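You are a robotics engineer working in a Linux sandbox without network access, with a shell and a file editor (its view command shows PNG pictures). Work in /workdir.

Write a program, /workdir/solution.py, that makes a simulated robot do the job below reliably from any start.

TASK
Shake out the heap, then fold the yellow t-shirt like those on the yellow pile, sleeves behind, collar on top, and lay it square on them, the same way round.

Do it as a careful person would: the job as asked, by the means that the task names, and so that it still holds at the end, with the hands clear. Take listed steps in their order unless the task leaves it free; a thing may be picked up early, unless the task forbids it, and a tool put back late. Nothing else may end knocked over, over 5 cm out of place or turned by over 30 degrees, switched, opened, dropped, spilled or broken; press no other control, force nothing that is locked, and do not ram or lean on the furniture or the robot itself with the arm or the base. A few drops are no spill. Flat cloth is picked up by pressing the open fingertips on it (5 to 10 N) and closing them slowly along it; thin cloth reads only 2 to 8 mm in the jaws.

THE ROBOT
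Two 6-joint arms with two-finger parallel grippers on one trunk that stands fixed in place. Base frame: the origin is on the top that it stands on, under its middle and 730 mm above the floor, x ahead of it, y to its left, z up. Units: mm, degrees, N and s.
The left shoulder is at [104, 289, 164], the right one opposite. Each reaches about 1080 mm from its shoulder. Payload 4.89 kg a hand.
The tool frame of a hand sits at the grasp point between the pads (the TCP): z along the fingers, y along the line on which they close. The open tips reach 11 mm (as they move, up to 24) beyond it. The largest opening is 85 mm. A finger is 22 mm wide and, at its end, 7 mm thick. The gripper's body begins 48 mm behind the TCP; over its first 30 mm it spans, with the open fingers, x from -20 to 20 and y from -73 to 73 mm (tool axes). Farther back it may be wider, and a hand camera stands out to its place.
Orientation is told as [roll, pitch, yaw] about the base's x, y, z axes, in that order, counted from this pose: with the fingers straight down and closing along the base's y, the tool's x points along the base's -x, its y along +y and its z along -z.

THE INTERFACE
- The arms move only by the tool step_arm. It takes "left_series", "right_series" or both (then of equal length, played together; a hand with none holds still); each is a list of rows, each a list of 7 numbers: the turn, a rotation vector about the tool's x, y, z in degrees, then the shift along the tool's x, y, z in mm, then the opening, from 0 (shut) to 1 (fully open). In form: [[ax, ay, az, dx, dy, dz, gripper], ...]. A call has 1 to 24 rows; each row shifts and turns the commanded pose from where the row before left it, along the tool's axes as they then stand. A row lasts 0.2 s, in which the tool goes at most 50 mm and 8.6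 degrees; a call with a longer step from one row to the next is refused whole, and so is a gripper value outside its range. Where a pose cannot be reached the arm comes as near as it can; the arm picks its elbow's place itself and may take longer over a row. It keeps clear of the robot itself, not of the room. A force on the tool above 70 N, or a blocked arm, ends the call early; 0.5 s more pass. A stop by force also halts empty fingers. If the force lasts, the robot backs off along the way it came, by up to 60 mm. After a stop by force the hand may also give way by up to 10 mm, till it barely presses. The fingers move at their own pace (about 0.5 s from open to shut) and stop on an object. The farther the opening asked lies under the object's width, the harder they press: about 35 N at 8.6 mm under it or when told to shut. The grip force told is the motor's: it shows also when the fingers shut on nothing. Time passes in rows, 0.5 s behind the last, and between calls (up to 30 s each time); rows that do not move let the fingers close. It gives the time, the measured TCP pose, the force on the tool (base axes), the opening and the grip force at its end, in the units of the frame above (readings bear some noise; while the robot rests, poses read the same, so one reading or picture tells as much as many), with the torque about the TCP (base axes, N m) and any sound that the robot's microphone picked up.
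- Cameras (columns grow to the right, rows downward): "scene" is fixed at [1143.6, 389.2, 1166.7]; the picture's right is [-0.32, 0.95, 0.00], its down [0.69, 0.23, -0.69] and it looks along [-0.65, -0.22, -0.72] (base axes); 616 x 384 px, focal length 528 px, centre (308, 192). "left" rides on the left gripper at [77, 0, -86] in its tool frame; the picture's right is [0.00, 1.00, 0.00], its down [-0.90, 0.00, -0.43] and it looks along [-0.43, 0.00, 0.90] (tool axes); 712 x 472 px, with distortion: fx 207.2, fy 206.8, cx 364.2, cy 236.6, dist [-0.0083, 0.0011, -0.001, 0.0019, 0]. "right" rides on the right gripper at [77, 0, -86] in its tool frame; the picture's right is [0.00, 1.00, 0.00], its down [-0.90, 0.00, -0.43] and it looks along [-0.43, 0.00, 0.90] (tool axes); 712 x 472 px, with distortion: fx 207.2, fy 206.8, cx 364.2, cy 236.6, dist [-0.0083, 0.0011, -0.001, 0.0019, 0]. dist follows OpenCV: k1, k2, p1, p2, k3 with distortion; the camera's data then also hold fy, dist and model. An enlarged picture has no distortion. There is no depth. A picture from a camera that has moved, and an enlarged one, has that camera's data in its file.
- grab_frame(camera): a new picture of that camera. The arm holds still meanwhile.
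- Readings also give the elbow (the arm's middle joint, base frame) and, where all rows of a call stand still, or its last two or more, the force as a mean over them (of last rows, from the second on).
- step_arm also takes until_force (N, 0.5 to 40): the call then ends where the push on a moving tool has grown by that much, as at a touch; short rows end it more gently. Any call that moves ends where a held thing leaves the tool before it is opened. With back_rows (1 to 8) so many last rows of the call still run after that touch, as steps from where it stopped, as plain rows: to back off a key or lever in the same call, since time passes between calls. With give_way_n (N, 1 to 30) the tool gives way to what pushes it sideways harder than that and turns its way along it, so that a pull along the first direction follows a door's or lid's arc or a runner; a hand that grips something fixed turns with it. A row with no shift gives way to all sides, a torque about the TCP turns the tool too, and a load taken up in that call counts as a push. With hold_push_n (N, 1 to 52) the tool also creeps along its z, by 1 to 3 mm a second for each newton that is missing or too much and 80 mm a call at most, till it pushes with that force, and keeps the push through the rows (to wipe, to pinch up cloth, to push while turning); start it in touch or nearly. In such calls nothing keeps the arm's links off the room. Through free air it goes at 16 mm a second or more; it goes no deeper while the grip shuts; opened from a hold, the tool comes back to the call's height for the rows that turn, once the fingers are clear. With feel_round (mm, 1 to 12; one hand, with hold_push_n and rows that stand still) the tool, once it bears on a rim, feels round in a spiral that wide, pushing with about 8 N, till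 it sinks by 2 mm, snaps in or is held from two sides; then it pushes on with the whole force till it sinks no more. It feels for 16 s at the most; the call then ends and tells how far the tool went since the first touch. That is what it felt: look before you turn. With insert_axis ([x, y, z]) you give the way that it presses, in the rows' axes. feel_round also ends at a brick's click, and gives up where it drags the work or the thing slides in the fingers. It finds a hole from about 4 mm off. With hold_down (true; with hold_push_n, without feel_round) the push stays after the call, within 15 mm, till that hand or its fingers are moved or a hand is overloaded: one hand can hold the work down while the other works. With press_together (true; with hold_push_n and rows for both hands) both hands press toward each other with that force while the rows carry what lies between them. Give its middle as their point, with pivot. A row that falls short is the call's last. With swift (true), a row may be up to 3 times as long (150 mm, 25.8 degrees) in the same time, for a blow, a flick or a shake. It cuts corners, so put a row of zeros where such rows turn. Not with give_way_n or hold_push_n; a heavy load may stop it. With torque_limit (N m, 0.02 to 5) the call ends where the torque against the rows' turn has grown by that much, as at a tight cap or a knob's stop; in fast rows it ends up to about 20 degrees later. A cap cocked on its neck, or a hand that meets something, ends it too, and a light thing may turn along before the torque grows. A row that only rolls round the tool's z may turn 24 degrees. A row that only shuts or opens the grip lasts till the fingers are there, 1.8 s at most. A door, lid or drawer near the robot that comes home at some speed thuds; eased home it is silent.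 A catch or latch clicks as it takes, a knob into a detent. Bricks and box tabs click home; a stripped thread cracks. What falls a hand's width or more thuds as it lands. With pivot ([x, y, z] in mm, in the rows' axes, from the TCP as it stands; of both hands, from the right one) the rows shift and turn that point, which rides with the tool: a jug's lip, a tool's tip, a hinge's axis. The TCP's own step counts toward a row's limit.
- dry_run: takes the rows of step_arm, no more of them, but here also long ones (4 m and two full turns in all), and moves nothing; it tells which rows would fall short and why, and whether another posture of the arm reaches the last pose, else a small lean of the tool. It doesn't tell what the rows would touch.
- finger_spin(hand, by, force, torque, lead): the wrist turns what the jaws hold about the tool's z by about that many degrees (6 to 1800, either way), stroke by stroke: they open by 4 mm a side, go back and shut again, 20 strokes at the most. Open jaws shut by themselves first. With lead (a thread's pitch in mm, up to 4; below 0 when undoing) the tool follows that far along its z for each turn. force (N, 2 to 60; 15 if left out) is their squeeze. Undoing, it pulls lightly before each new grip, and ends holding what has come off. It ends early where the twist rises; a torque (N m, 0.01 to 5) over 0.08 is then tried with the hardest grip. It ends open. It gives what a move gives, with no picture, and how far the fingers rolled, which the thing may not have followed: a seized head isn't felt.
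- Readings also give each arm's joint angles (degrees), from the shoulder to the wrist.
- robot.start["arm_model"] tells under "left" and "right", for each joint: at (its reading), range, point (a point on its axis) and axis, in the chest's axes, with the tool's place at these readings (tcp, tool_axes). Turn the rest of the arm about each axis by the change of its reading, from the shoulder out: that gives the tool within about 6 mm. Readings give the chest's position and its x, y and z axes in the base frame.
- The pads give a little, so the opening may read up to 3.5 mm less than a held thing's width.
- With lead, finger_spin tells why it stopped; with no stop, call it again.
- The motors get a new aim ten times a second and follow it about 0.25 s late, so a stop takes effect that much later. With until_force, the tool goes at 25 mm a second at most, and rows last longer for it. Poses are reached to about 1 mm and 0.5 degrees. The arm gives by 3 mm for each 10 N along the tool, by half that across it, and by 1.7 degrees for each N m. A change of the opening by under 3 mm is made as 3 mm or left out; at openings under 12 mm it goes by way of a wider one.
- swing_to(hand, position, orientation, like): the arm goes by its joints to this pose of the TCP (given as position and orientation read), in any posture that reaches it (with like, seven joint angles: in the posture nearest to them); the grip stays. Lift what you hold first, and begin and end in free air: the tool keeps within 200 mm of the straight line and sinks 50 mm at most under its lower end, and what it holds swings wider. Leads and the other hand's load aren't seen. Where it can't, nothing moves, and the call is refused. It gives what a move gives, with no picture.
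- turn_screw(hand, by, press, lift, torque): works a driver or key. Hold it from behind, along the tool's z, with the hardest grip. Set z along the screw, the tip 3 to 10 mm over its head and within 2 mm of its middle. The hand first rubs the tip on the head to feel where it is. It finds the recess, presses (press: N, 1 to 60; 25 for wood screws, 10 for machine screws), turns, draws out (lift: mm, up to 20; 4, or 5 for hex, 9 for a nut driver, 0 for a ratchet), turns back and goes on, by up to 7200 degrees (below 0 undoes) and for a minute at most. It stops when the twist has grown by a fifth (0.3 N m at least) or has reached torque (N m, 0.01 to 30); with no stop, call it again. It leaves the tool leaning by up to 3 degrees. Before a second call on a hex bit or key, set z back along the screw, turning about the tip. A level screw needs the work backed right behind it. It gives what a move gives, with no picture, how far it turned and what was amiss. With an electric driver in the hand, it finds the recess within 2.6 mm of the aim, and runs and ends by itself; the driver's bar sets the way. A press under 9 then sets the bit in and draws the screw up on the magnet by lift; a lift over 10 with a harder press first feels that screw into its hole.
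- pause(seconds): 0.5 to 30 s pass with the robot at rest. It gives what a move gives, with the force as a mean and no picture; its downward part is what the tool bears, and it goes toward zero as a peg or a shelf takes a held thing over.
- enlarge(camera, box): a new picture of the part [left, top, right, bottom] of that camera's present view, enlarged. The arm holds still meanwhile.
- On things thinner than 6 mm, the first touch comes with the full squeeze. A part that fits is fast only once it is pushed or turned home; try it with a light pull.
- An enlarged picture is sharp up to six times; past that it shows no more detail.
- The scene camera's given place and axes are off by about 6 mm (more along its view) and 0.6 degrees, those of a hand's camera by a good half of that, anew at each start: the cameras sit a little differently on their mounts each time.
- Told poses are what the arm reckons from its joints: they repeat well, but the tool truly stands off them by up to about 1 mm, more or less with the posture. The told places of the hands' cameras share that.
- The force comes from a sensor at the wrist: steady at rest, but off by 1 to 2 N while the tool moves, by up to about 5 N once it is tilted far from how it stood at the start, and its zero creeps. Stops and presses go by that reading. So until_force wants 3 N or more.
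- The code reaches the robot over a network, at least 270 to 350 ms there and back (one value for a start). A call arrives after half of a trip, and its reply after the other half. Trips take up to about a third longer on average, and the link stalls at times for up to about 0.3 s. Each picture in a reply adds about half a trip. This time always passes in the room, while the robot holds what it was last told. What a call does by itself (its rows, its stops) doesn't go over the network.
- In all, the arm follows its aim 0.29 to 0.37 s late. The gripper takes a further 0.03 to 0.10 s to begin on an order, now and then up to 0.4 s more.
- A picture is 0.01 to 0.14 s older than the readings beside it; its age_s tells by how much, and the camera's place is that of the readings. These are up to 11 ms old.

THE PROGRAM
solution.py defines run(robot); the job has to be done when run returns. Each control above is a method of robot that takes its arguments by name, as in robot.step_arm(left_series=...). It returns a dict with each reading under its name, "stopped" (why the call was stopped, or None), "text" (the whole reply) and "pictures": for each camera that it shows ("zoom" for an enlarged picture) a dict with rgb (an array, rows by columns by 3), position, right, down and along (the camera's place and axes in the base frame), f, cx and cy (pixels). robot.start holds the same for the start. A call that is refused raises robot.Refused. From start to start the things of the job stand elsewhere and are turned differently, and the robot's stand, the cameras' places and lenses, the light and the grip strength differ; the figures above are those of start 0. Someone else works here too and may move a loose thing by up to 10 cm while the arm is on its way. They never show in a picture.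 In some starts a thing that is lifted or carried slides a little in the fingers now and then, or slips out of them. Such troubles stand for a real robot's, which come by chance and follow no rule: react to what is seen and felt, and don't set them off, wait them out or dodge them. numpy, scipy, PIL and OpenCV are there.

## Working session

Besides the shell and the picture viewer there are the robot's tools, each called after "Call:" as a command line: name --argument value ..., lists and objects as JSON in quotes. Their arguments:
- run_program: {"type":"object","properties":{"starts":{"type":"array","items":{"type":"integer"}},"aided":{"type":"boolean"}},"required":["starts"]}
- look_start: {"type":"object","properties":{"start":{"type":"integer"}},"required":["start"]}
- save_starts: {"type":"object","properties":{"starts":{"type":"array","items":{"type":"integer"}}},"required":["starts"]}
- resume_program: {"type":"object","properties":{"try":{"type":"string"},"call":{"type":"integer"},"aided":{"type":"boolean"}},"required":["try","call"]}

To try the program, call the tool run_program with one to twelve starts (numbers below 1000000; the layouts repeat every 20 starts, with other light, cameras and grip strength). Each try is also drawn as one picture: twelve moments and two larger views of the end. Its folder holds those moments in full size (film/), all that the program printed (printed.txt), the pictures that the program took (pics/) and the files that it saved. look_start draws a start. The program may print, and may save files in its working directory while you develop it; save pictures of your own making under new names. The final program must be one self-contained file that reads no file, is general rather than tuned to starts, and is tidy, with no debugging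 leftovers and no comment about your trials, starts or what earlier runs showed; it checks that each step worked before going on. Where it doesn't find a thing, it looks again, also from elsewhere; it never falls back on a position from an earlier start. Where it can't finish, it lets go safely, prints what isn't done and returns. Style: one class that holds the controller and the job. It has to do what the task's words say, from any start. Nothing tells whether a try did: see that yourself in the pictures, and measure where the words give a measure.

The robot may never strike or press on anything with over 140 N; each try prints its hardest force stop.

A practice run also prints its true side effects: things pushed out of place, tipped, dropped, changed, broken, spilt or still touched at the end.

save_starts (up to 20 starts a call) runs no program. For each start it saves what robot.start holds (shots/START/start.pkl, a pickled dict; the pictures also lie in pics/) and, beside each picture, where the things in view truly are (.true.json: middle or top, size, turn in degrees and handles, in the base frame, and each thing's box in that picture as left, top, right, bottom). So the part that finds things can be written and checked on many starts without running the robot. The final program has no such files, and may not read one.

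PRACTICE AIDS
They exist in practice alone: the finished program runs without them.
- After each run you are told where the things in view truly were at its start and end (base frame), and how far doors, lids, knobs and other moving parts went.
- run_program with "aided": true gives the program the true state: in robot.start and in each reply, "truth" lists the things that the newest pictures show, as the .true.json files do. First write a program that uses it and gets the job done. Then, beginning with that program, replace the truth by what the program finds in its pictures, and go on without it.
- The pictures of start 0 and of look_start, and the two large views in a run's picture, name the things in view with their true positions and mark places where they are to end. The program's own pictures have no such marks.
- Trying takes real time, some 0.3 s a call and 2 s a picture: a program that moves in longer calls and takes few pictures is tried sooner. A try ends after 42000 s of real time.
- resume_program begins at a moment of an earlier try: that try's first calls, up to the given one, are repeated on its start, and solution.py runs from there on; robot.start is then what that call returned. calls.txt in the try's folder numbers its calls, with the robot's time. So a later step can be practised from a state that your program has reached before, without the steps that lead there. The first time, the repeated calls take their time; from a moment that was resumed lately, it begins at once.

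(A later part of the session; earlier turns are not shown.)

View /workdir/pics/a.png

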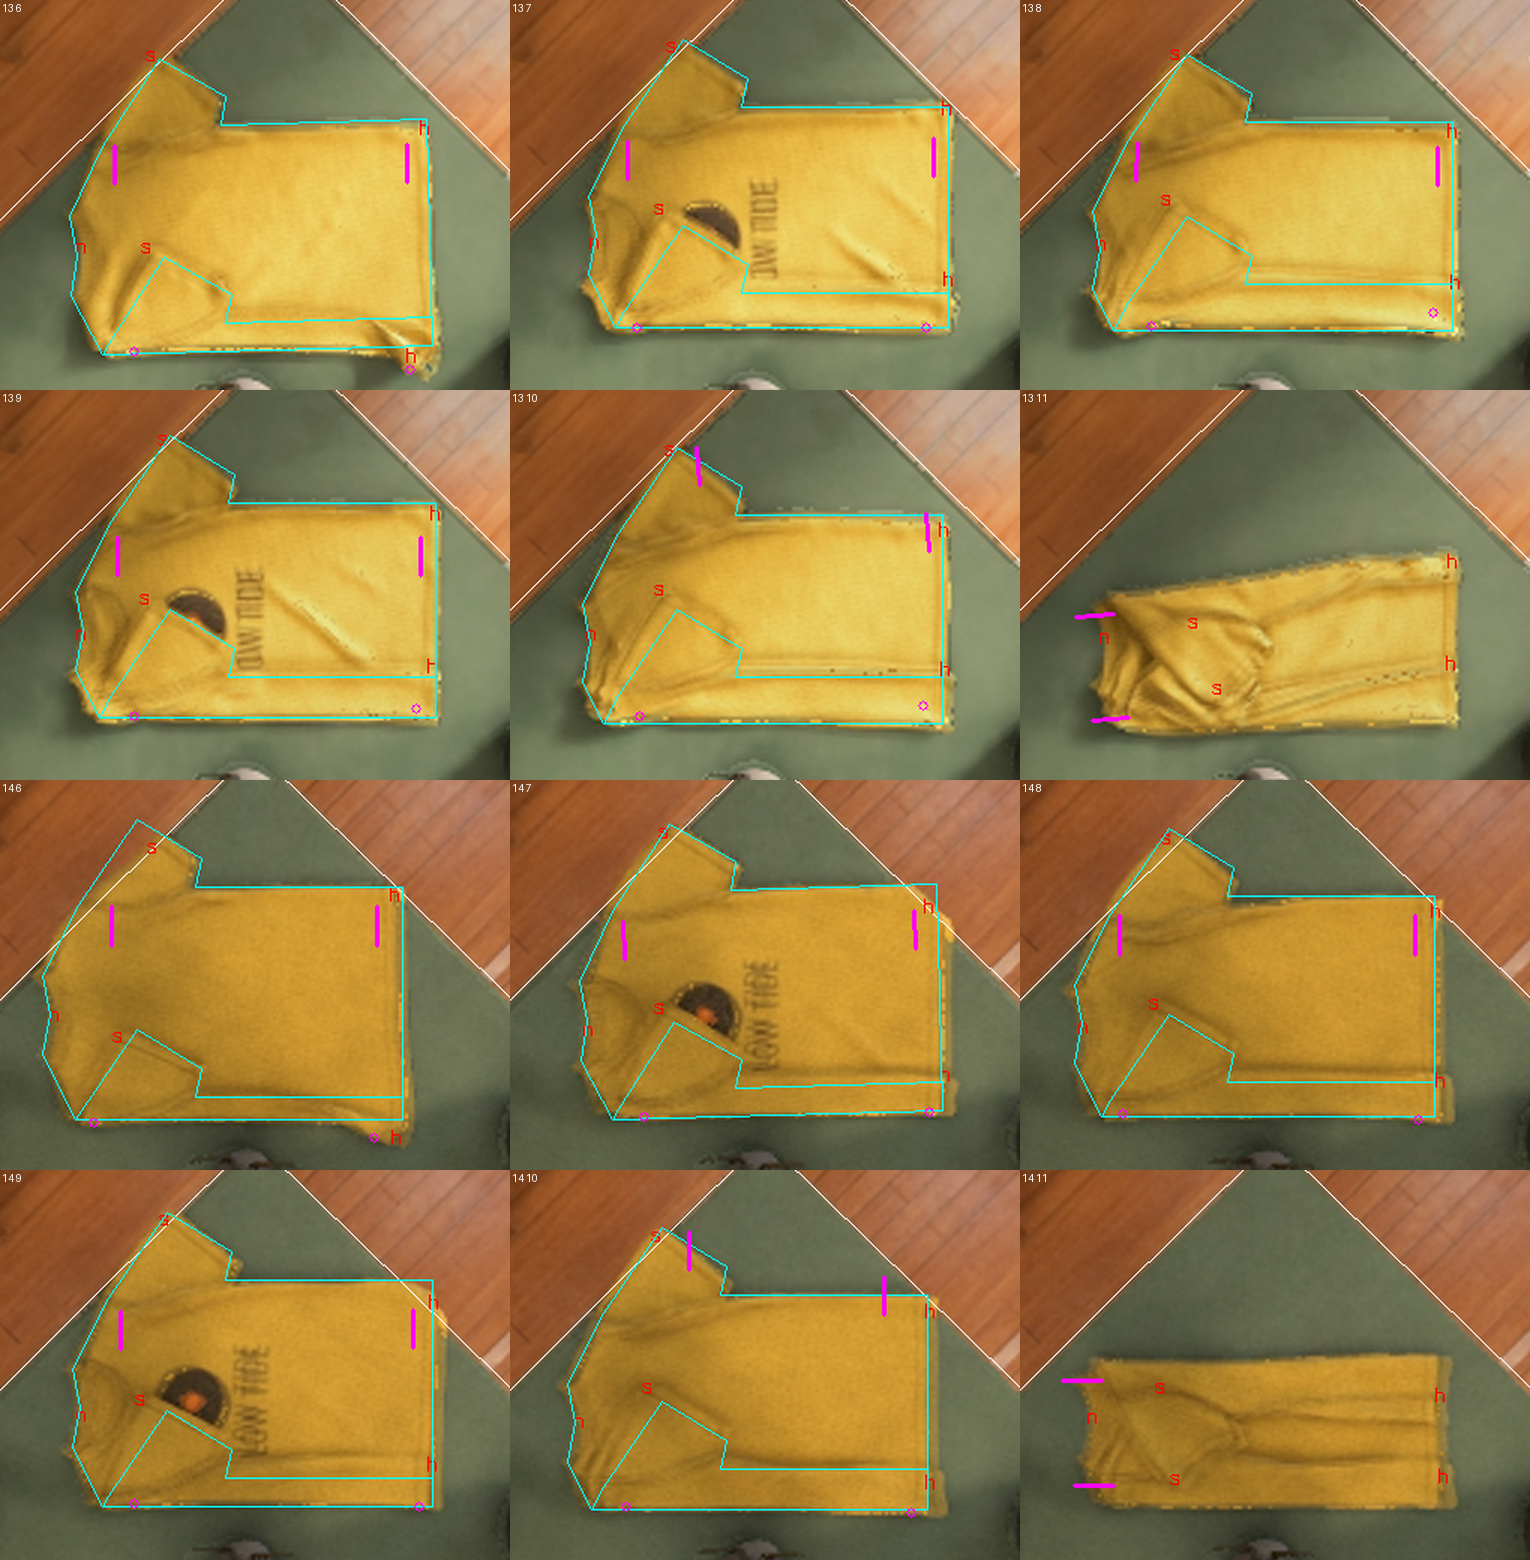

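```bash
cd /workdir/dev; wc -l src/*; cat src/1_head.py src/2_motion.py
```

```text
  156 src/1_head.py
  283 src/2_motion.py
  112 src/3_sight.py
   92 src/4_survey.py
  176 src/5_open.py
  246 src/6_fold.py
 1065 total
"""Shakes out a yellow t-shirt, folds it like those on the pile and lays it on them.

A hand's pose is seven numbers: the point where its shut fingertips meet (x, y, z), its yaw,
the lean of its fingers (towards x and y, in degrees) and the gap of its jaws.
"""
import itertools

import cv2
import numpy as np
from scipy.spatial.transform import Rotation as Rot

HANDS = ("left", "right")
SIDE = {"left": 1.0, "right": -1.0}
OTHER = {"left": "right", "right": "left"}
UP = np.array([0.0, 0.0, 1.0])
TOOL_DOWN = np.diag([-1.0, 1.0, -1.0])
FULL_GAP = 85.0
TIP = 24.0
PINCH_GAP = 50.0
JOINT_RANGES = np.array([(-170, 170), (-95, 112), (2, 164), (-66, 273), (15, 165), (-175, 175)])
MAST = np.array([(0, 0, 0, 0, 0, 1300, 22), (0, 0, 0, 0, 0, 70, 50), (-85, 10, 95, 55, 10, 95, 36)], float)

# The shirt lying flat: across from its middle line, and along from its middle towards the collar.
HALF_LENGTH = 240.0
HALF_WIDTH = 170.0
SHOULDER = 122.0
SLEEVE = 260.0
RIGHT_HALF = np.array([(53, 0), (146, -48), (SLEEVE, -126), (208, -213), (HALF_WIDTH, -205), (HALF_WIDTH, -2 * HALF_LENGTH)]) + (0, HALF_LENGTH)
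SHIRT = np.vstack([[(0, HALF_LENGTH - 10)], RIGHT_HALF, RIGHT_HALF[::-1] * (-1, 1)])
PILE_HEIGHT = 50.0
DISC_BELOW = 41.0

# Plan views of the table share one grid.
CELL = 4.0
EXTENT = 900.0
GRID = np.stack(np.meshgrid(*[np.arange(-EXTENT, EXTENT, CELL)] * 2, indexing="ij"), -1)


class Setback(Exception):
    """A step did not work."""


def unit(v):
    v = np.asarray(v, float)
    return v / max(np.linalg.norm(v), 1e-9)


def heading(deg):
    return np.array([np.cos(np.radians(deg)), np.sin(np.radians(deg))])


def bearing(v):
    return float(np.degrees(np.arctan2(v[1], v[0])))


def wrap(deg):
    return (deg + 180.0) % 360.0 - 180.0


def across(v):
    return np.array([-v[1], v[0]])


def at(xy, z):
    return np.array([xy[0], xy[1], z], float)


def placed(points, origin, turn):
    """Points of a pattern whose second axis is laid along the bearing `turn`."""
    points, along = np.asarray(points, float), heading(turn)
    return origin - points[..., :1] * across(along) + points[..., 1:] * along


def attitude(yaw, lean):
    tilt = Rot.from_rotvec(np.asarray(lean, float) @ [[0, -1, 0], [1, 0, 0]], degrees=True)
    return (tilt * Rot.from_rotvec(np.multiply.outer(yaw, UP), degrees=True)).as_matrix() @ TOOL_DOWN


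def tool_frame(pose):
    axes = attitude(pose[..., 3], pose[..., 4:6])
    return pose[..., :3] - TIP * axes[..., 2], axes


def shifted(pose, by=(0.0, 0.0), up=0.0, gap=None):
    return np.array([*(pose[:3] + at(by, up)), *pose[3:6], pose[6] if gap is None else gap])


def dot(a, b):
    return np.einsum("...i,...i->...", a, b)


def capsule_gaps(first, second):
    """Gaps between all capsules of one list and all of another; a capsule is its two ends and its radius."""
    first, second = first[..., :, None, :], second[..., None, :, :]
    u, v, w = first[..., 3:6] - first[..., :3], second[..., 3:6] - second[..., :3], first[..., :3] - second[..., :3]
    uu, vv, uv, uw, vw = dot(u, u), dot(v, v), dot(u, v), dot(u, w), dot(v, w)
    s = np.clip((uv * vw - vv * uw) / (uu * vv - uv * uv + 1e-6), 0, 1)
    t = np.clip((uv * s + vw) / vv, 0, 1)
    s = np.clip((uv * t - uw) / uu, 0, 1)
    between = w + s[..., None] * u - t[..., None] * v
    return np.sqrt(dot(between, between)) - first[..., 6] - second[..., 6]


def creased(polygon, point, normal):
    """The two layers of a polygon whose part beyond a line is folded over that line."""
    layers = []
    for sign in (-1.0, 1.0):
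        depth, kept = sign * (polygon - point) @ normal, []
        for p, q, a, b in zip(polygon, np.roll(polygon, -1, 0), depth, np.roll(depth, -1)):
            if a >= 0:
                kept.append(p)
            if a * b < 0:
                kept.append(p + (q - p) * a / (a - b))
        kept = np.array(kept)
        layers.append(kept - 2 * np.maximum((kept - point) @ normal, 0)[:, None] * normal)
    return layers


def stamp(polygons, corner=(-EXTENT, -EXTENT), shape=GRID.shape[:2]):
    """Polygons drawn into a grid that begins at `corner`."""
    image = np.zeros(shape, np.uint8)
    for polygon in polygons:
        cv2.fillPoly(image, [np.round((polygon - corner)[:, ::-1] * 16 / CELL).astype(np.int32)], 1, shift=4)
    return image


def cell_of(xy):
    return np.clip(np.round((np.asarray(xy) + EXTENT) / CELL).astype(int), 0, len(GRID) - 1)


def patches(mask):
    """The connected parts of a mask, largest first, without specks."""
    mask = cv2.morphologyEx(mask.astype(np.uint8), cv2.MORPH_OPEN, np.ones((3, 3), np.uint8))
    _, labels, stats, _ = cv2.connectedComponentsWithStats(mask)
    return [labels == 1 + k for k in np.argsort(-stats[1:, 4]) if stats[1 + k, 4] * CELL ** 2 > 2500]


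def filled(mask):
    contours, _ = cv2.findContours(mask.astype(np.uint8), cv2.RETR_EXTERNAL, cv2.CHAIN_APPROX_SIMPLE)
    return cv2.drawContours(np.zeros(mask.shape, np.uint8), contours, -1, 1, -1) > 0


def innermost(mask):
    return GRID.reshape(-1, 2)[cv2.distanceTransform(np.uint8(mask), cv2.DIST_L2, 5).argmax()]


def outline_box(points):
    """Middle, bearing and size (along that bearing, across it) of the rectangle that a patch fills best."""
    def box(angle):
        axes = np.array([heading(angle), heading(angle + 90.0)])
        low, high = np.percentile(points @ axes.T, [3, 97], axis=0)
        return (low + high) / 2 @ axes, angle, (high - low) / 0.94

    return min(map(box, np.arange(0.0, 90.0, 1.0)), key=lambda found: found[2].prod())


class ShirtFolder:
    def __init__(self, robot):
        self.robot = robot
        self.now = robot.start
        self.base = {h: np.array(robot.start["arm_model"][h]["point"][0][:2], float) for h in HANDS}
        self.pose = {h: self.read_pose(h, self.now[h + "_finger_gap"] if self.now[h + "_finger_gap"] > 20 else 0.0) for h in HANDS}
        self.table = None
        self.pile = None
        self.carrier = None
        self.lenience = 1.0

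    # ---- the arms' geometry

    def read_pose(self, hand, gap):
        axes = Rot.from_euler("xyz", self.now[hand + "_orientation"], degrees=True).as_matrix() @ TOOL_DOWN
        lean = unit(axes[:2, 2]) * np.degrees(np.arccos(np.clip(-axes[2, 2], -1, 1)))
        yaw = bearing((attitude(0.0, lean) @ TOOL_DOWN).T @ axes @ TOOL_DOWN[:, 0])
        return self.stance(hand, np.array(self.now[hand + "_position"]) + TIP * axes[:, 2], yaw, min(gap, FULL_GAP), lean)

    def inward(self, hand, xy):
        """How far an arm has to turn from straight ahead, by way of the mast, to face a point."""
        return wrap(-SIDE[hand] * bearing(xy[:2] - self.base[hand]) - 60.0) + 60.0

    def stance(self, hand, tip, yaw, gap=0.0, lean=None):
        """A pose, by default leaning so that the wrist keeps off the arm's foot and the mast, and within reach."""
        out = tip[:2] - self.base[hand]
        radius = np.linalg.norm(out)
        if lean is None:
            lean = unit(out) * (np.interp(np.hypot(radius, tip[2] + 100), [730, 900], [0, 50]) - np.interp(radius, [200, 330], [32, 0]))
            lean = lean - unit(tip[:2]) * np.interp(np.linalg.norm(tip[:2]), [110, 190], [25, 0])
        middle = -SIDE[hand] * (self.inward(hand, tip) - np.degrees(np.arcsin(134.0 / max(radius, 270.0))))
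        return np.array([*tip, middle + wrap(yaw - middle), *lean, gap], float)

    def arm(self, hand, poses):
        """Joint angles, spare reach and link capsules of an arm at each of these poses."""
        flip = np.array([1.0, -SIDE[hand], 1.0])
        tcp, axes = tool_frame(poses)
        tcp, x, y, z = tcp * flip, axes[..., 0] * flip, axes[..., 1] * flip, axes[..., 2] * flip
        foot = np.broadcast_to(at(self.base[hand], 164.0) * flip, tcp.shape)
        wrist = tcp - 242.0 * z
        reach_x, reach_y, _ = (wrist - foot).T
        radius = np.hypot(reach_x, reach_y)
        q1 = np.arctan2(reach_y, reach_x) - np.arcsin(np.minimum(1.0, 134.0 / radius))
        e = np.stack([np.cos(q1), np.sin(q1), 0 * q1], -1)
        n = np.cross(UP, e)
        axis = np.cross(z, n)
        axis /= np.linalg.norm(axis, axis=-1, keepdims=True)
        knuckle = wrist - 100.0 * axis
        out, rise = dot(knuckle - foot, e), (knuckle - foot)[:, 2]
        span = np.hypot(out, rise)
        q3 = np.arccos(np.clip((span ** 2 - 425.0 ** 2 - 392.0 ** 2) / (2 * 425.0 * 392.0), -1, 1))
        q2 = np.arctan2(out, rise) - np.arctan2(392.0 * np.sin(q3), 425.0 + 392.0 * np.cos(q3))
        q4 = q2 + q3 - np.arctan2(dot(axis, e), axis[:, 2]) + np.pi / 2
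        q5 = np.arccos(np.clip(-dot(z, n), -1, 1))
        q6 = -np.arctan2(dot(np.cross(axis, x), z), -dot(axis, x))
        q = np.degrees(np.stack([q1, q2, q3, q4, q5, q6], -1))
        for joint, about in ((0, 0.0), (3, 104.0), (5, wrap(q[:, 0]) + SIDE[hand] * poses[:, 3])):
            q[:, joint] = about + wrap(q[:, joint] - about)
        elbow = foot + 425.0 * (np.sin(q2)[:, None] * e + np.cos(q2)[:, None] * UP)
        links = [
            (foot - 164.0 * UP, foot + 10.0 * UP, 75.0),
            (foot, foot + 155.0 * n, 72.0),
            (foot + 138.0 * n, elbow + 138.0 * n, 55.0),
            (elbow + 150.0 * n, elbow, 62.0),
            (elbow + 7.0 * n, knuckle - 127.0 * n, 45.0),
            (knuckle - 140.0 * n, knuckle, 45.0),
            (knuckle - 15.0 * axis, wrist, 45.0),
            (wrist - 15.0 * z, tcp - 110.0 * z, 45.0),
            (tcp - 65.0 * z - 50.0 * y, tcp - 65.0 * z + 50.0 * y, 25.0),
            (tcp - 100.0 * z + 75.0 * x, tcp - 150.0 * z + 90.0 * x, 24.0),
            (tcp - 50.0 * z, tcp, 20.0),
        ]
        body = np.stack([np.column_stack([a * flip, b * flip, np.full(len(a), r)]) for a, b, r in links], 1)
        return q, np.minimum(815.0 - span, radius - 140.0), body

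    def margins(self, poses):
        """How far (mm) poses keep from the reach, the joints' ends, the mast, the table and the arms.

        Where the hands are given several poses each, the left one's run down and the right one's across.
        """
        found, bodies = {}, {}
        for hand, options in poses.items():
            q, spare, body = self.arm(hand, np.atleast_2d(options))
            own = capsule_gaps(body[:, 5:], body[:, :5])
            margins = {
                "reach": spare + 15.0,
                "joints": 10.0 + 3.0 * np.minimum(q - JOINT_RANGES[:, 0], JOINT_RANGES[:, 1] - q).min(1),
                "mast": capsule_gaps(body, MAST).min((1, 2)),
                "arm": np.minimum(own[:, :, :3].min((1, 2)) - 25.0, own[:, 2:, 3:].min((1, 2)) + 10.0),
                "table": (np.minimum(body[..., 2], body[..., 5]) - body[..., 6])[:, 2:10].min(1) + 10.0,
            }
            found.update({(hand, name): values[:, None] if hand == "left" else values[None] for name, values in margins.items()})
            bodies[hand] = body
        if len(bodies) == 2:
            found["both", "arms"] = capsule_gaps(bodies["left"][:, None], bodies["right"][None]).min((2, 3))
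        return found

    def leeway(self, poses):
        return min(values.min() for values in self.margins(poses).values())

    def steps(self, paths, far, turn):
        """The poses along paths that are played together, in steps of at most `far` mm and `turn` degrees."""
        here = dict(self.pose)
        for i in range(max(map(len, paths.values()))):
            goal = {h: path[min(i, len(path) - 1)] for h, path in paths.items()}
            change = [goal[h] - here[h] for h in paths]
            spin = [np.hypot(d[3], np.linalg.norm(d[4:6])) + 0.3 * min(abs(d[3]), np.linalg.norm(d[4:6])) for d in change]
            count = int(max(max((np.linalg.norm(d[:3]) + 0.42 * np.linalg.norm(d[4:6])) / far, s / turn) for d, s in zip(change, spin))) + 1
            for k in range(1, count + 1):
                yield {**here, **{h: shifted(here[h] + d * k / count, gap=goal[h][6]) for h, d in zip(paths, change)}}
            here.update(goal)

    def path_leeway(self, paths):
        return min(self.leeway(poses) for poses in self.steps(paths, 70.0, 25.0))

    @staticmethod
    def leaned(pose):
        """The pose with its fingers leaned in several ways; open jaws stay level."""
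        tilts = [(a, 0) for a in (0, -12, 12, -24, 24, -36, 36)] if pose[6] else list(itertools.product((0, -16, 16, -32, 32), repeat=2))
        options = np.tile(pose, (len(tilts), 1))
        options[:, 4:6] += tilts @ np.array([heading(pose[3]), heading(pose[3] + 90.0)])
        return options[np.linalg.norm(options[:, 4:6], axis=1) <= max(52.0, np.linalg.norm(pose[4:6]) + 1)]

    def steer(self, paths):
        """The paths with the fingers leaned as far as it takes to keep clear, and their leeway."""
        room = self.path_leeway(paths)
        if room >= 10:
            return paths, room
        total, before, trail = np.zeros((1, 1)), {h: self.pose[h][None] for h in HANDS}, []
        for poses in self.steps(paths, 70.0, 25.0):
            options = {h: self.leaned(poses[h]) if h in paths else poses[h][None] for h in HANDS}
            sway = [((options[h][:, None, 4:6] - before[h][None, :, 4:6]) ** 2).sum(-1) / 40.0 for h in HANDS]
            tilt = [np.linalg.norm(options[h] - poses[h], axis=1) / 8.0 for h in HANDS]
            ways = (total + sway[0][:, None, :, None] + sway[1][None, :, None, :]).reshape(len(tilt[0]), len(tilt[1]), -1)
            total = ways.min(-1) + tilt[0][:, None] + tilt[1] + sum(np.maximum(16.0 - values, 0) ** 2 for values in self.margins(options).values())
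            trail.append((options, ways.argmin(-1)))
            before = options
        steered, k = {h: [] for h in paths}, total.argmin()
        for options, came_from in reversed(trail):
            picks = dict(zip(HANDS, np.unravel_index(k, came_from.shape)))
            for h in paths:
                steered[h].insert(0, options[h][picks[h]])
            k = came_from.ravel()[k]
        return max((paths, room), (steered, self.path_leeway(steered)), key=lambda found: found[1])

    # ---- motion

    def holds(self, hand):
        return self.pose[hand][6] == 0 and self.now[hand + "_finger_gap"] > 0.8

    def rows(self, hands, steps):
        """The tool's own steps that lead the hands through these poses."""
        rows = {h + "_series": [] for h in hands}
        for before, poses in zip([self.pose] + steps, steps):
            for h in hands:
                (p, axes), (q, new) = tool_frame(before[h]), tool_frame(poses[h])
                spin = Rot.from_matrix(axes.T @ new).as_rotvec(degrees=True)
                rows[h + "_series"].append([float(v) for v in (*spin, *(axes.T @ (q - p)), poses[h][6] / FULL_GAP)])
        return rows

    def in_reach(self, paths):
        """Whether the robot itself finds all of these paths in its reach."""
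        steps = list(self.steps(paths, 70.0, 25.0))
        picks = np.unique(np.linspace(0, len(steps) - 1, 24).round().astype(int))
        try:
            return "fall short" not in self.robot.dry_run(**self.rows(paths, [steps[k] for k in picks]))["text"]
        except self.robot.Refused:
            return True

    def play(self, paths, pace=48.0, **options):
        """Runs the hands along their paths at `pace` mm a row; tells whether they got to the end."""
        if pace > 50:
            options["swift"] = True
        steps = list(self.steps(paths, pace, 24.0 if pace > 50 else 8.2))
        for first in range(0, len(steps), 24):
            part = steps[first:first + 24]
            self.now = {**self.now, **self.robot.step_arm(**self.rows(paths, part), **options)}
            self.pose = part[-1]
            told = {h: self.read_pose(h, self.pose[h][6]) for h in paths}
            arrived = not self.now["stopped"] and all(np.linalg.norm((told[h] - self.pose[h])[:3]) < 12 for h in paths)
            if not arrived or "hold_push_n" in options:
                self.pose.update(told)
            if self.now["stopped"] or not (arrived or "hold_push_n" in options):
                return False
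        return True

    def move(self, paths, pace=140.0, steer=True):
        """Like play, for paths that have to be clear and to be run to their end with all that is held."""
        if not paths:
            return
        paths, room = self.steer(paths) if steer else (paths, self.path_leeway(paths))
        if room < -12:
            raise Setback("a way is not clear")
        holding = [h for h in paths if self.holds(h) and all(pose[6] == 0 for pose in paths[h])]
        arrived = self.play(paths, pace)
        if not all(map(self.holds, holding)):
            raise Setback("the cloth slipped out of the fingers")
        if not arrived:
            raise Setback("a hand did not arrive")

    def carried(self, hand, tips, spin=0.0, yaw=None):
        """A path through these fingertip points with shut jaws that turn by `spin` on the way, or as a list of turns tells."""
        path = [self.stance(hand, np.asarray(tip, float), 0.0) for tip in tips]
        for pose, turn in zip(path, spin if np.ndim(spin) else np.linspace(0, spin, len(path) + 1)[1:]):
            pose[3] = (self.pose[hand][3] if yaw is None else yaw) + turn
        return path

    def rest_pose(self, hand, swing=0.0):
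        """A pose beside the table, `swing` degrees farther round to the arm's own side."""
        tip = at(self.base[hand] + 370.0 * heading(SIDE[hand] * swing), 330.0)
        return self.stance(hand, tip, SIDE[hand] * (swing - 10.0), FULL_GAP)

    def make_room(self, hand, poses):
        """Swings the idle arm aside as far as the working hand needs at these poses."""
        idle, swings = OTHER[hand], [0.0, 45.0, 90.0, 115.0]
        room = [min(12.0, *(self.margins({hand: pose, idle: self.rest_pose(idle, swing)})["both", "arms"].min() for pose in poses)) for swing in swings]
        self.move({idle: [self.rest_pose(idle, swing) for swing in swings[:int(np.argmax(room)) + 1]]})

    def to_look(self, hands):
        """Paths that bring the hands' cameras over the front of the table."""
        paths = {}
        for h in hands:
            angle, goal = self.inward(h, self.pose[h]), self.look_pose(h, (290.0, SIDE[h] * 190.0))
            paths[h] = self.round_mast(h, self.pose[h], goal) if angle > 105 else [self.rest_pose(h, swing) for swing in (75.0, 30.0) if -angle > swing + 20] + [goal]
        return paths

    def look_pose(self, hand, xy, height=590.0, yaw=None):
        """A pose that puts the hand's camera over a point, with the fingers well out of the view."""
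        yaw = 0.0 if yaw is None else yaw
        lean = -4.0 * heading(yaw)
        return self.stance(hand, at(xy, height) + attitude(yaw, lean) @ (-77.0, 0.0, 86.0 + TIP), yaw, FULL_GAP, lean)

    def off_edge(self, middle, outward):
        """The point nearest to `middle` at which both open fingertips stand on the table."""
        for back in range(0, 36, 3):
            if min(self.on_table(middle + (out - back) * outward) for out in (-PINCH_GAP / 2, PINCH_GAP / 2)) > 12:
                return middle - back * outward
        raise Setback("the cloth lies too near the table's edge")

    def pinch(self, *plans, spin=0.0, height=6.0, scoop=0.0):
        """Pinches up cloth by the plan that the arms can follow best; returns that plan if it worked.

        A plan gives for each hand the spot of one fingertip, the direction to the other one, which sweeps
        the cloth up to it, and the points that the hand has to reach later, turning by `spin`.
        Tilted by `scoop` degrees, the sweeping finger runs lower and so catches all layers of a thick edge.
        """
        choices = []
        for plan in plans:
            for quarters in itertools.product((-90.0, 90.0), repeat=len(plan)):
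                paths, fuss = {}, 0.0
                for (h, (spot, outward, later)), quarter in zip(plan.items(), quarters):
                    over = self.stance(h, at(self.off_edge(spot + outward * PINCH_GAP / 2, outward), height), bearing(outward) + quarter, PINCH_GAP, -scoop * outward)
                    paths[h] = [shifted(over, up=up) for up in (110, 50, 18, 4, 0)] + self.carried(h, later, spin, over[3])
                    fuss += 0.02 * abs(over[3] - self.pose[h][3])
                choices.append((fuss - min(self.path_leeway(paths), 16.0), paths, plan))
        tried = []
        for _, paths, plan in sorted(choices, key=lambda choice: choice[0]):
            paths, room = self.steer(paths)
            if -12 < room < 15 and not self.in_reach(paths):
                room -= 30.0
            tried.append((paths, room, plan))
            if room >= 8:
                break
        paths, _, plan = max(tried, key=lambda found: found[1])
        down = {h: [pose for pose in path if pose[6] > 0] for h, path in paths.items()}
        self.move(down, steer=False)
        gaps = [PINCH_GAP] * 4 + list(np.arange(PINCH_GAP - 11, 5, -11)) + [0.0]
        level, rise = heading(scoop) / 2
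        self.play({h: [shifted(down[h][-1], plan[h][1] * level * (gap - PINCH_GAP), rise * (PINCH_GAP - gap), gap) for gap in gaps] for h in plan}, hold_push_n=7.0)
        if all(map(self.holds, plan)):
            return plan
        self.move({h: [shifted(self.pose[h], up=up, gap=PINCH_GAP) for up in (3, 6, 9, 100)] for h in plan})
        return None

    def let_go(self, onward):
        """Paths that open the jaws and rise, brushing each cloth's end over in the given direction."""
        moves = ((8, 0, 20), (16, 0, 36), (24, 0, PINCH_GAP), (48, 1, PINCH_GAP), (56, 30, PINCH_GAP), (50, 75, PINCH_GAP))
        paths = {}
        for h, direction in onward.items():
            slope = abs(tool_frame(self.pose[h])[1][2, 1])
            paths[h] = [shifted(self.pose[h], np.asarray(direction) * by, up + slope * gap / 2, gap) for by, up, gap in moves]
        return paths
```

```bash
cd /workdir/dev; cat src/3_sight.py src/4_survey.py
```

```text
    # ---- pictures

    def picture(self, camera):
        self.now = {**self.now, **self.robot.grab_frame(camera=camera)}
        return self.now["pictures"][camera]

    @staticmethod
    def plan_view(picture, height):
        """Hue, saturation and brightness of a hand's picture on the level `height`; black where the hand hides it."""
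        rays = np.dstack([GRID, np.full(GRID.shape[:2], height)]).astype(np.float32) - np.float32(picture["position"])
        right, down, depth = (rays @ np.float32(picture[axis]) for axis in ("right", "down", "along"))
        x, y = right / np.maximum(depth, 1.0), down / np.maximum(depth, 1.0)
        hidden = (depth < 1.0) | (np.abs(x) > 2) | (np.abs(y) > 2) | ((y > 0.13) & (np.abs(x) < 0.36 + 1.45 * y))
        x, y = np.where(hidden, 0, x), np.where(hidden, 0, y)
        k1, k2, p1, p2, k3 = (float(k) for k in picture["dist"])
        r = x * x + y * y
        gain = 1 + r * (k1 + r * (k2 + r * k3))
        u = picture["f"] * (x * gain + 2 * p1 * x * y + p2 * (r + 2 * x * x)) + picture["cx"]
        v = picture["fy"] * (y * gain + p1 * (r + 2 * y * y) + 2 * p2 * x * y) + picture["cy"]
        rgb = cv2.remap(np.asarray(picture["rgb"], np.float32) / 255.0, np.float32(np.where(hidden, -9, u)), np.float32(v), cv2.INTER_LINEAR)
        return cv2.cvtColor(rgb, cv2.COLOR_RGB2HSV)

    @staticmethod
    def colours(hsv):
        """Where a plan view shows yellow cloth, and where the table's top."""
        hue, saturation, value = cv2.split(hsv)
        yellow = (hue > 32.5) & (hue < 62) & (saturation > 0.47) & (value > 0.12)
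        green = (hue > 55) & (hue < 160) & (saturation > 0.1) & (saturation <= 0.47) & (value > 0.1)
        return yellow, green

    def on_table(self, xy):
        """How far a point lies inside the table's edge."""
        return cv2.pointPolygonTest(self.table.astype(np.float32), (float(xy[0]), float(xy[1])), True)

    def look(self, hands, height=3.0):
        """The shirt in plan: 1 on it, -1 on the bare table, 0 where unseen; and the plan views."""
        views = [self.plan_view(self.picture(h), height) for h in hands]
        votes = sum(yellow.astype(int) - green for yellow, green in map(self.colours, views))
        top = stamp([self.table]) > 0
        near = cv2.dilate(np.uint8(top), np.ones((31, 31), np.uint8)) > 0
        off_pile = np.linalg.norm(GRID - self.pile[0], axis=-1) > 200
        parts = [part for part in patches((votes > 0) & near & off_pile) if (part & top).sum() * CELL ** 2 > 4000]
        if not parts:
            raise Setback("the shirt is not in view")
        seen = np.where(top, -1.0, 0.0) * (votes < 0)
        seen[filled(parts[0]) & (votes >= 0)] = 1.0
        return seen.astype(np.float32), views

    def match(self, seen, shapes, turns, origin=None):
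        """The shape (a list of polygons), place and turn that cover the seen cloth best, and the share that is amiss."""
        low = np.clip(cell_of(GRID[seen > 0].mean(0)) - 125, 0, len(GRID) - 250)
        window = np.s_[low[0]:low[0] + 250, low[1]:low[1] + 250]
        worth = np.where(seen == 0, np.float32(-0.05), seen)[window]

        def best_place(k, turn):
            polygons = [placed(polygon, np.zeros(2), turn) for polygon in shapes[k]]
            corner = np.vstack(polygons).min(0)
            size = tuple((np.ptp(np.vstack(polygons), axis=0) / CELL + 2).astype(int))
            score = cv2.matchTemplate(worth, np.float32(stamp(polygons, corner, size)), cv2.TM_CCORR)
            places = GRID[window][:score.shape[0], :score.shape[1]] - corner
            if origin is not None:
                score = score - 0.04 * ((places - origin) ** 2).sum(-1)
            return score.max(), k, turn, places.reshape(-1, 2)[score.argmax()]

        _, k, turn, _ = max((best_place(k, turn) for k in range(len(shapes)) for turn in turns), key=lambda found: found[0])
        _, k, turn, place = max((best_place(k, turn + by) for by in np.arange(-4.5, 5, 1.5)), key=lambda found: found[0])
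        cover = stamp([placed(polygon, place, turn) for polygon in shapes[k]]) > 0
        return k, place, turn, float(((seen > 0) & ~cover | (seen < 0) & cover).sum() / (seen > 0).sum())

    @staticmethod
    def local_fit(seen, shape, middle, turn, focus, radius):
        """Middle and turn at which a shape fits the seen outline round one of its points."""
        i, j = cell_of(placed(focus, middle, turn))
        half, play = int(radius / CELL), 14
        window = np.s_[i - half:i + half + 1, j - half:j + half + 1]
        disc = np.linalg.norm(GRID[window] - GRID[i, j], axis=-1) < radius
        around = seen[i - half - play:i + half + play + 1, j - half - play:j + half + play + 1]
        shifts = GRID[:2 * play + 1, :2 * play + 1] - GRID[play, play]
        known = cv2.matchTemplate(np.abs(around), np.float32(disc), cv2.TM_CCORR)
        fits = []
        for by in np.arange(-21.0, 22.0, 3.0):
            origin = GRID[i, j] - placed(focus, np.zeros(2), turn + by)
            model = (2.0 * stamp([placed(layer, origin, turn + by) for layer in shape], GRID[window][0, 0], disc.shape) - 1) * disc
            wrong = (known - cv2.matchTemplate(around, np.float32(model), cv2.TM_CCORR)) / 2
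            cost = wrong + 0.15 * cv2.matchTemplate(np.float32(around == 0), np.float32(model > 0), cv2.TM_CCORR) + 0.012 * (shifts ** 2).sum(-1) + 0.08 * by ** 2
            fits.append((cost.min(), origin + shifts.reshape(-1, 2)[cost.argmin()], turn + by))
        return min(fits, key=lambda fit: fit[0])[1:]

    def print_mask(self, views, cloth):
        """Where the dark disc with its orange middle shows on the cloth."""
        found = np.zeros(cloth.shape, bool)
        for hsv in views:
            yellow, green = self.colours(hsv)
            if (yellow & cloth).any():
                _, saturation, value = cv2.split(hsv / np.median(hsv[yellow & cloth], axis=0))
                found |= cloth & ~green & (value > 0.05) & ((value < 0.75) & (value + 1.5 * saturation < 1.9) | (hsv[..., 0] < 28))
        return cv2.morphologyEx(np.uint8(found), cv2.MORPH_OPEN, np.ones((3, 3), np.uint8)) > 0

    def shows_print(self, seen, views):
        inside = cv2.erode(np.uint8(seen > 0), np.ones((7, 7), np.uint8)) > 0
        return self.print_mask(views, inside).sum() * CELL ** 2 > 1000

    @staticmethod
    def farthest_tip(seen, direction):
        """The cloth's outermost corner in a direction, and the way that it points."""
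        cloth = GRID[seen > 0]
        rim = GRID[(seen > 0) & (cv2.erode(np.uint8(seen > 0), np.ones((3, 3), np.uint8)) == 0)]
        rim = rim[rim @ direction > (rim @ direction).max() - 60]
        pointing = np.array([point - cloth[np.linalg.norm(cloth - point, axis=1) < 55].mean(0) for point in rim])
        k = np.argmax(rim @ direction + 6.0 * np.linalg.norm(pointing, axis=1))
        return rim[k], unit(pointing[k])

    # ---- the table and the pile

    def round_mast(self, hand, start, goal):
        """A path between the arm's foot and the mast, from a pose in front to one behind or back."""
        angles = [self.inward(hand, pose) for pose in (start, goal)]
        path = []
        for angle in sorted((70.0, 95.0, 120.0, 145.0), reverse=angles[0] > angles[1]):
            if min(angles) + 10 < angle < max(angles) - 10:
                share = (angle - angles[0]) / (angles[1] - angles[0])
                pose = start + (goal - start) * share
                pose[:2] = self.base[hand] + np.interp(angle, [70, 120, 145], [280, 275, 330]) * heading(-SIDE[hand] * angle)
                pose[4:6] = -15.0 * heading(-SIDE[hand] * angle)
                path.append(shifted(pose, gap=goal[6]))
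        return path + [goal]

    def rear_pose(self, hand, farther=0.0):
        return self.look_pose(hand, (-150.0 - farther, SIDE[hand] * 280.0), 600.0, -SIDE[hand] * 85.0)

    def look_round(self, farther=0.0):
        """Finds the table's top and the pile, from in front of the mast and from behind it."""
        front = {h: self.look_pose(h, (440.0 - farther, SIDE[h] * 230.0), 600.0) for h in HANDS}
        rear = {h: self.rear_pose(h, farther) for h in HANDS}
        self.move({h: [front[h]] for h in HANDS})
        pictures = [self.picture(h) for h in HANDS]
        self.move({h: self.round_mast(h, front[h], rear[h]) for h in HANDS})
        pictures += [self.picture(h) for h in HANDS]
        for middle in self.read_survey(pictures):
            self.carrier = min(HANDS, key=lambda h: np.linalg.norm(middle - self.base[h]))
            self.pile = self.measure_pile(middle)
            self.move({self.carrier: [rear[self.carrier]]})
            if self.pile:
                break
        self.move({h: self.round_mast(h, rear[h], front[h]) for h in HANDS})
        if not self.pile:
            raise Setback("the pile is not in view")

    def read_survey(self, pictures):
        """Notes the table's outline and returns the middles of the yellow things on it, the hindmost first."""
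        yellow, green = np.any([self.colours(self.plan_view(picture, 0.0)) for picture in pictures], axis=0)
        tops = [part for whole in patches(yellow | green)[:1] for part in patches(whole & green)]
        if not tops:
            raise Setback("the table is not in view")
        self.table = cv2.convexHull(GRID[np.any(tops, axis=0)].astype(np.float32))[:, 0].astype(float)
        yellow = sum(self.colours(self.plan_view(picture, 40.0))[0].astype(int) for picture in pictures) > 0
        middles = [GRID[part].mean(0) for part in patches(yellow) if part.sum() * CELL ** 2 > 12000]
        return sorted((m for m in middles if self.on_table(m) > 60 and m[0] < 60), key=lambda m: m[0])

    def view_over(self, hand, xy, height):
        """The clear pose nearest to having the hand's camera over a point behind the mast."""
        for pull in (0.0, 60.0, 120.0, 180.0, 240.0):
            spot = xy + pull * unit(np.array([-200.0, SIDE[hand] * 230.0]) - xy)
            for yaw in (120.0, 150.0, 90.0, 180.0, 60.0):
                pose = self.look_pose(hand, spot, height, -SIDE[hand] * yaw)
                if self.path_leeway({hand: [pose]}) > 8:
                    return pose
        raise Setback("the pile is out of reach")

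    def measure_pile(self, middle):
        """Middle, collar bearing and (width, length) of the pile's top shirt, looked at from close by."""
        found = None
        for _ in range(3):
            self.move({self.carrier: [self.view_over(self.carrier, middle, 500.0)]})
            found = self.folded_shirt(self.plan_view(self.picture(self.carrier), PILE_HEIGHT), middle)
            if not found or np.linalg.norm(found[0] - middle) < 40:
                break
            middle = found[0]
        return found

    def top_shirt(self, hsv, near):
        """The yellow patch that a plan view shows near a point and the middle of the disc on it, or None."""
        yellow = self.colours(hsv)[0] & (np.linalg.norm(GRID - near, axis=-1) < 270)
        if yellow.sum() * CELL ** 2 < 12000:
            return None
        hue, saturation = np.median(hsv[yellow], axis=0)[:2]
        for part in patches(yellow & (hsv[..., 0] > hue - 5) & (hsv[..., 1] > 0.84 * saturation))[:1]:
            whole = stamp([cv2.convexHull(GRID[part].astype(np.float32))[:, 0]])
            for disc in patches(self.print_mask([hsv], cv2.erode(whole, np.ones((5, 5), np.uint8)) > 0))[:1]:
                return whole > 0, GRID[disc].mean(0)
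        return None

    def folded_shirt(self, hsv, near):
        """Middle, collar bearing and (width, length) of a folded shirt that a plan view shows near a point, or None."""
        found = self.top_shirt(hsv, near)
        if not found:
            return None
        patch, disc = found
        middle, angle, size = outline_box(GRID[patch])
        if patch.sum() * CELL ** 2 < 0.85 * size.prod() or size.min() < 160 or size.max() > 330:
            return None
        k = max(range(4), key=lambda quarter: heading(angle + 90 * quarter) @ (middle - disc))
        return middle, wrap(angle + 90 * k), size if k % 2 else size[::-1]
```

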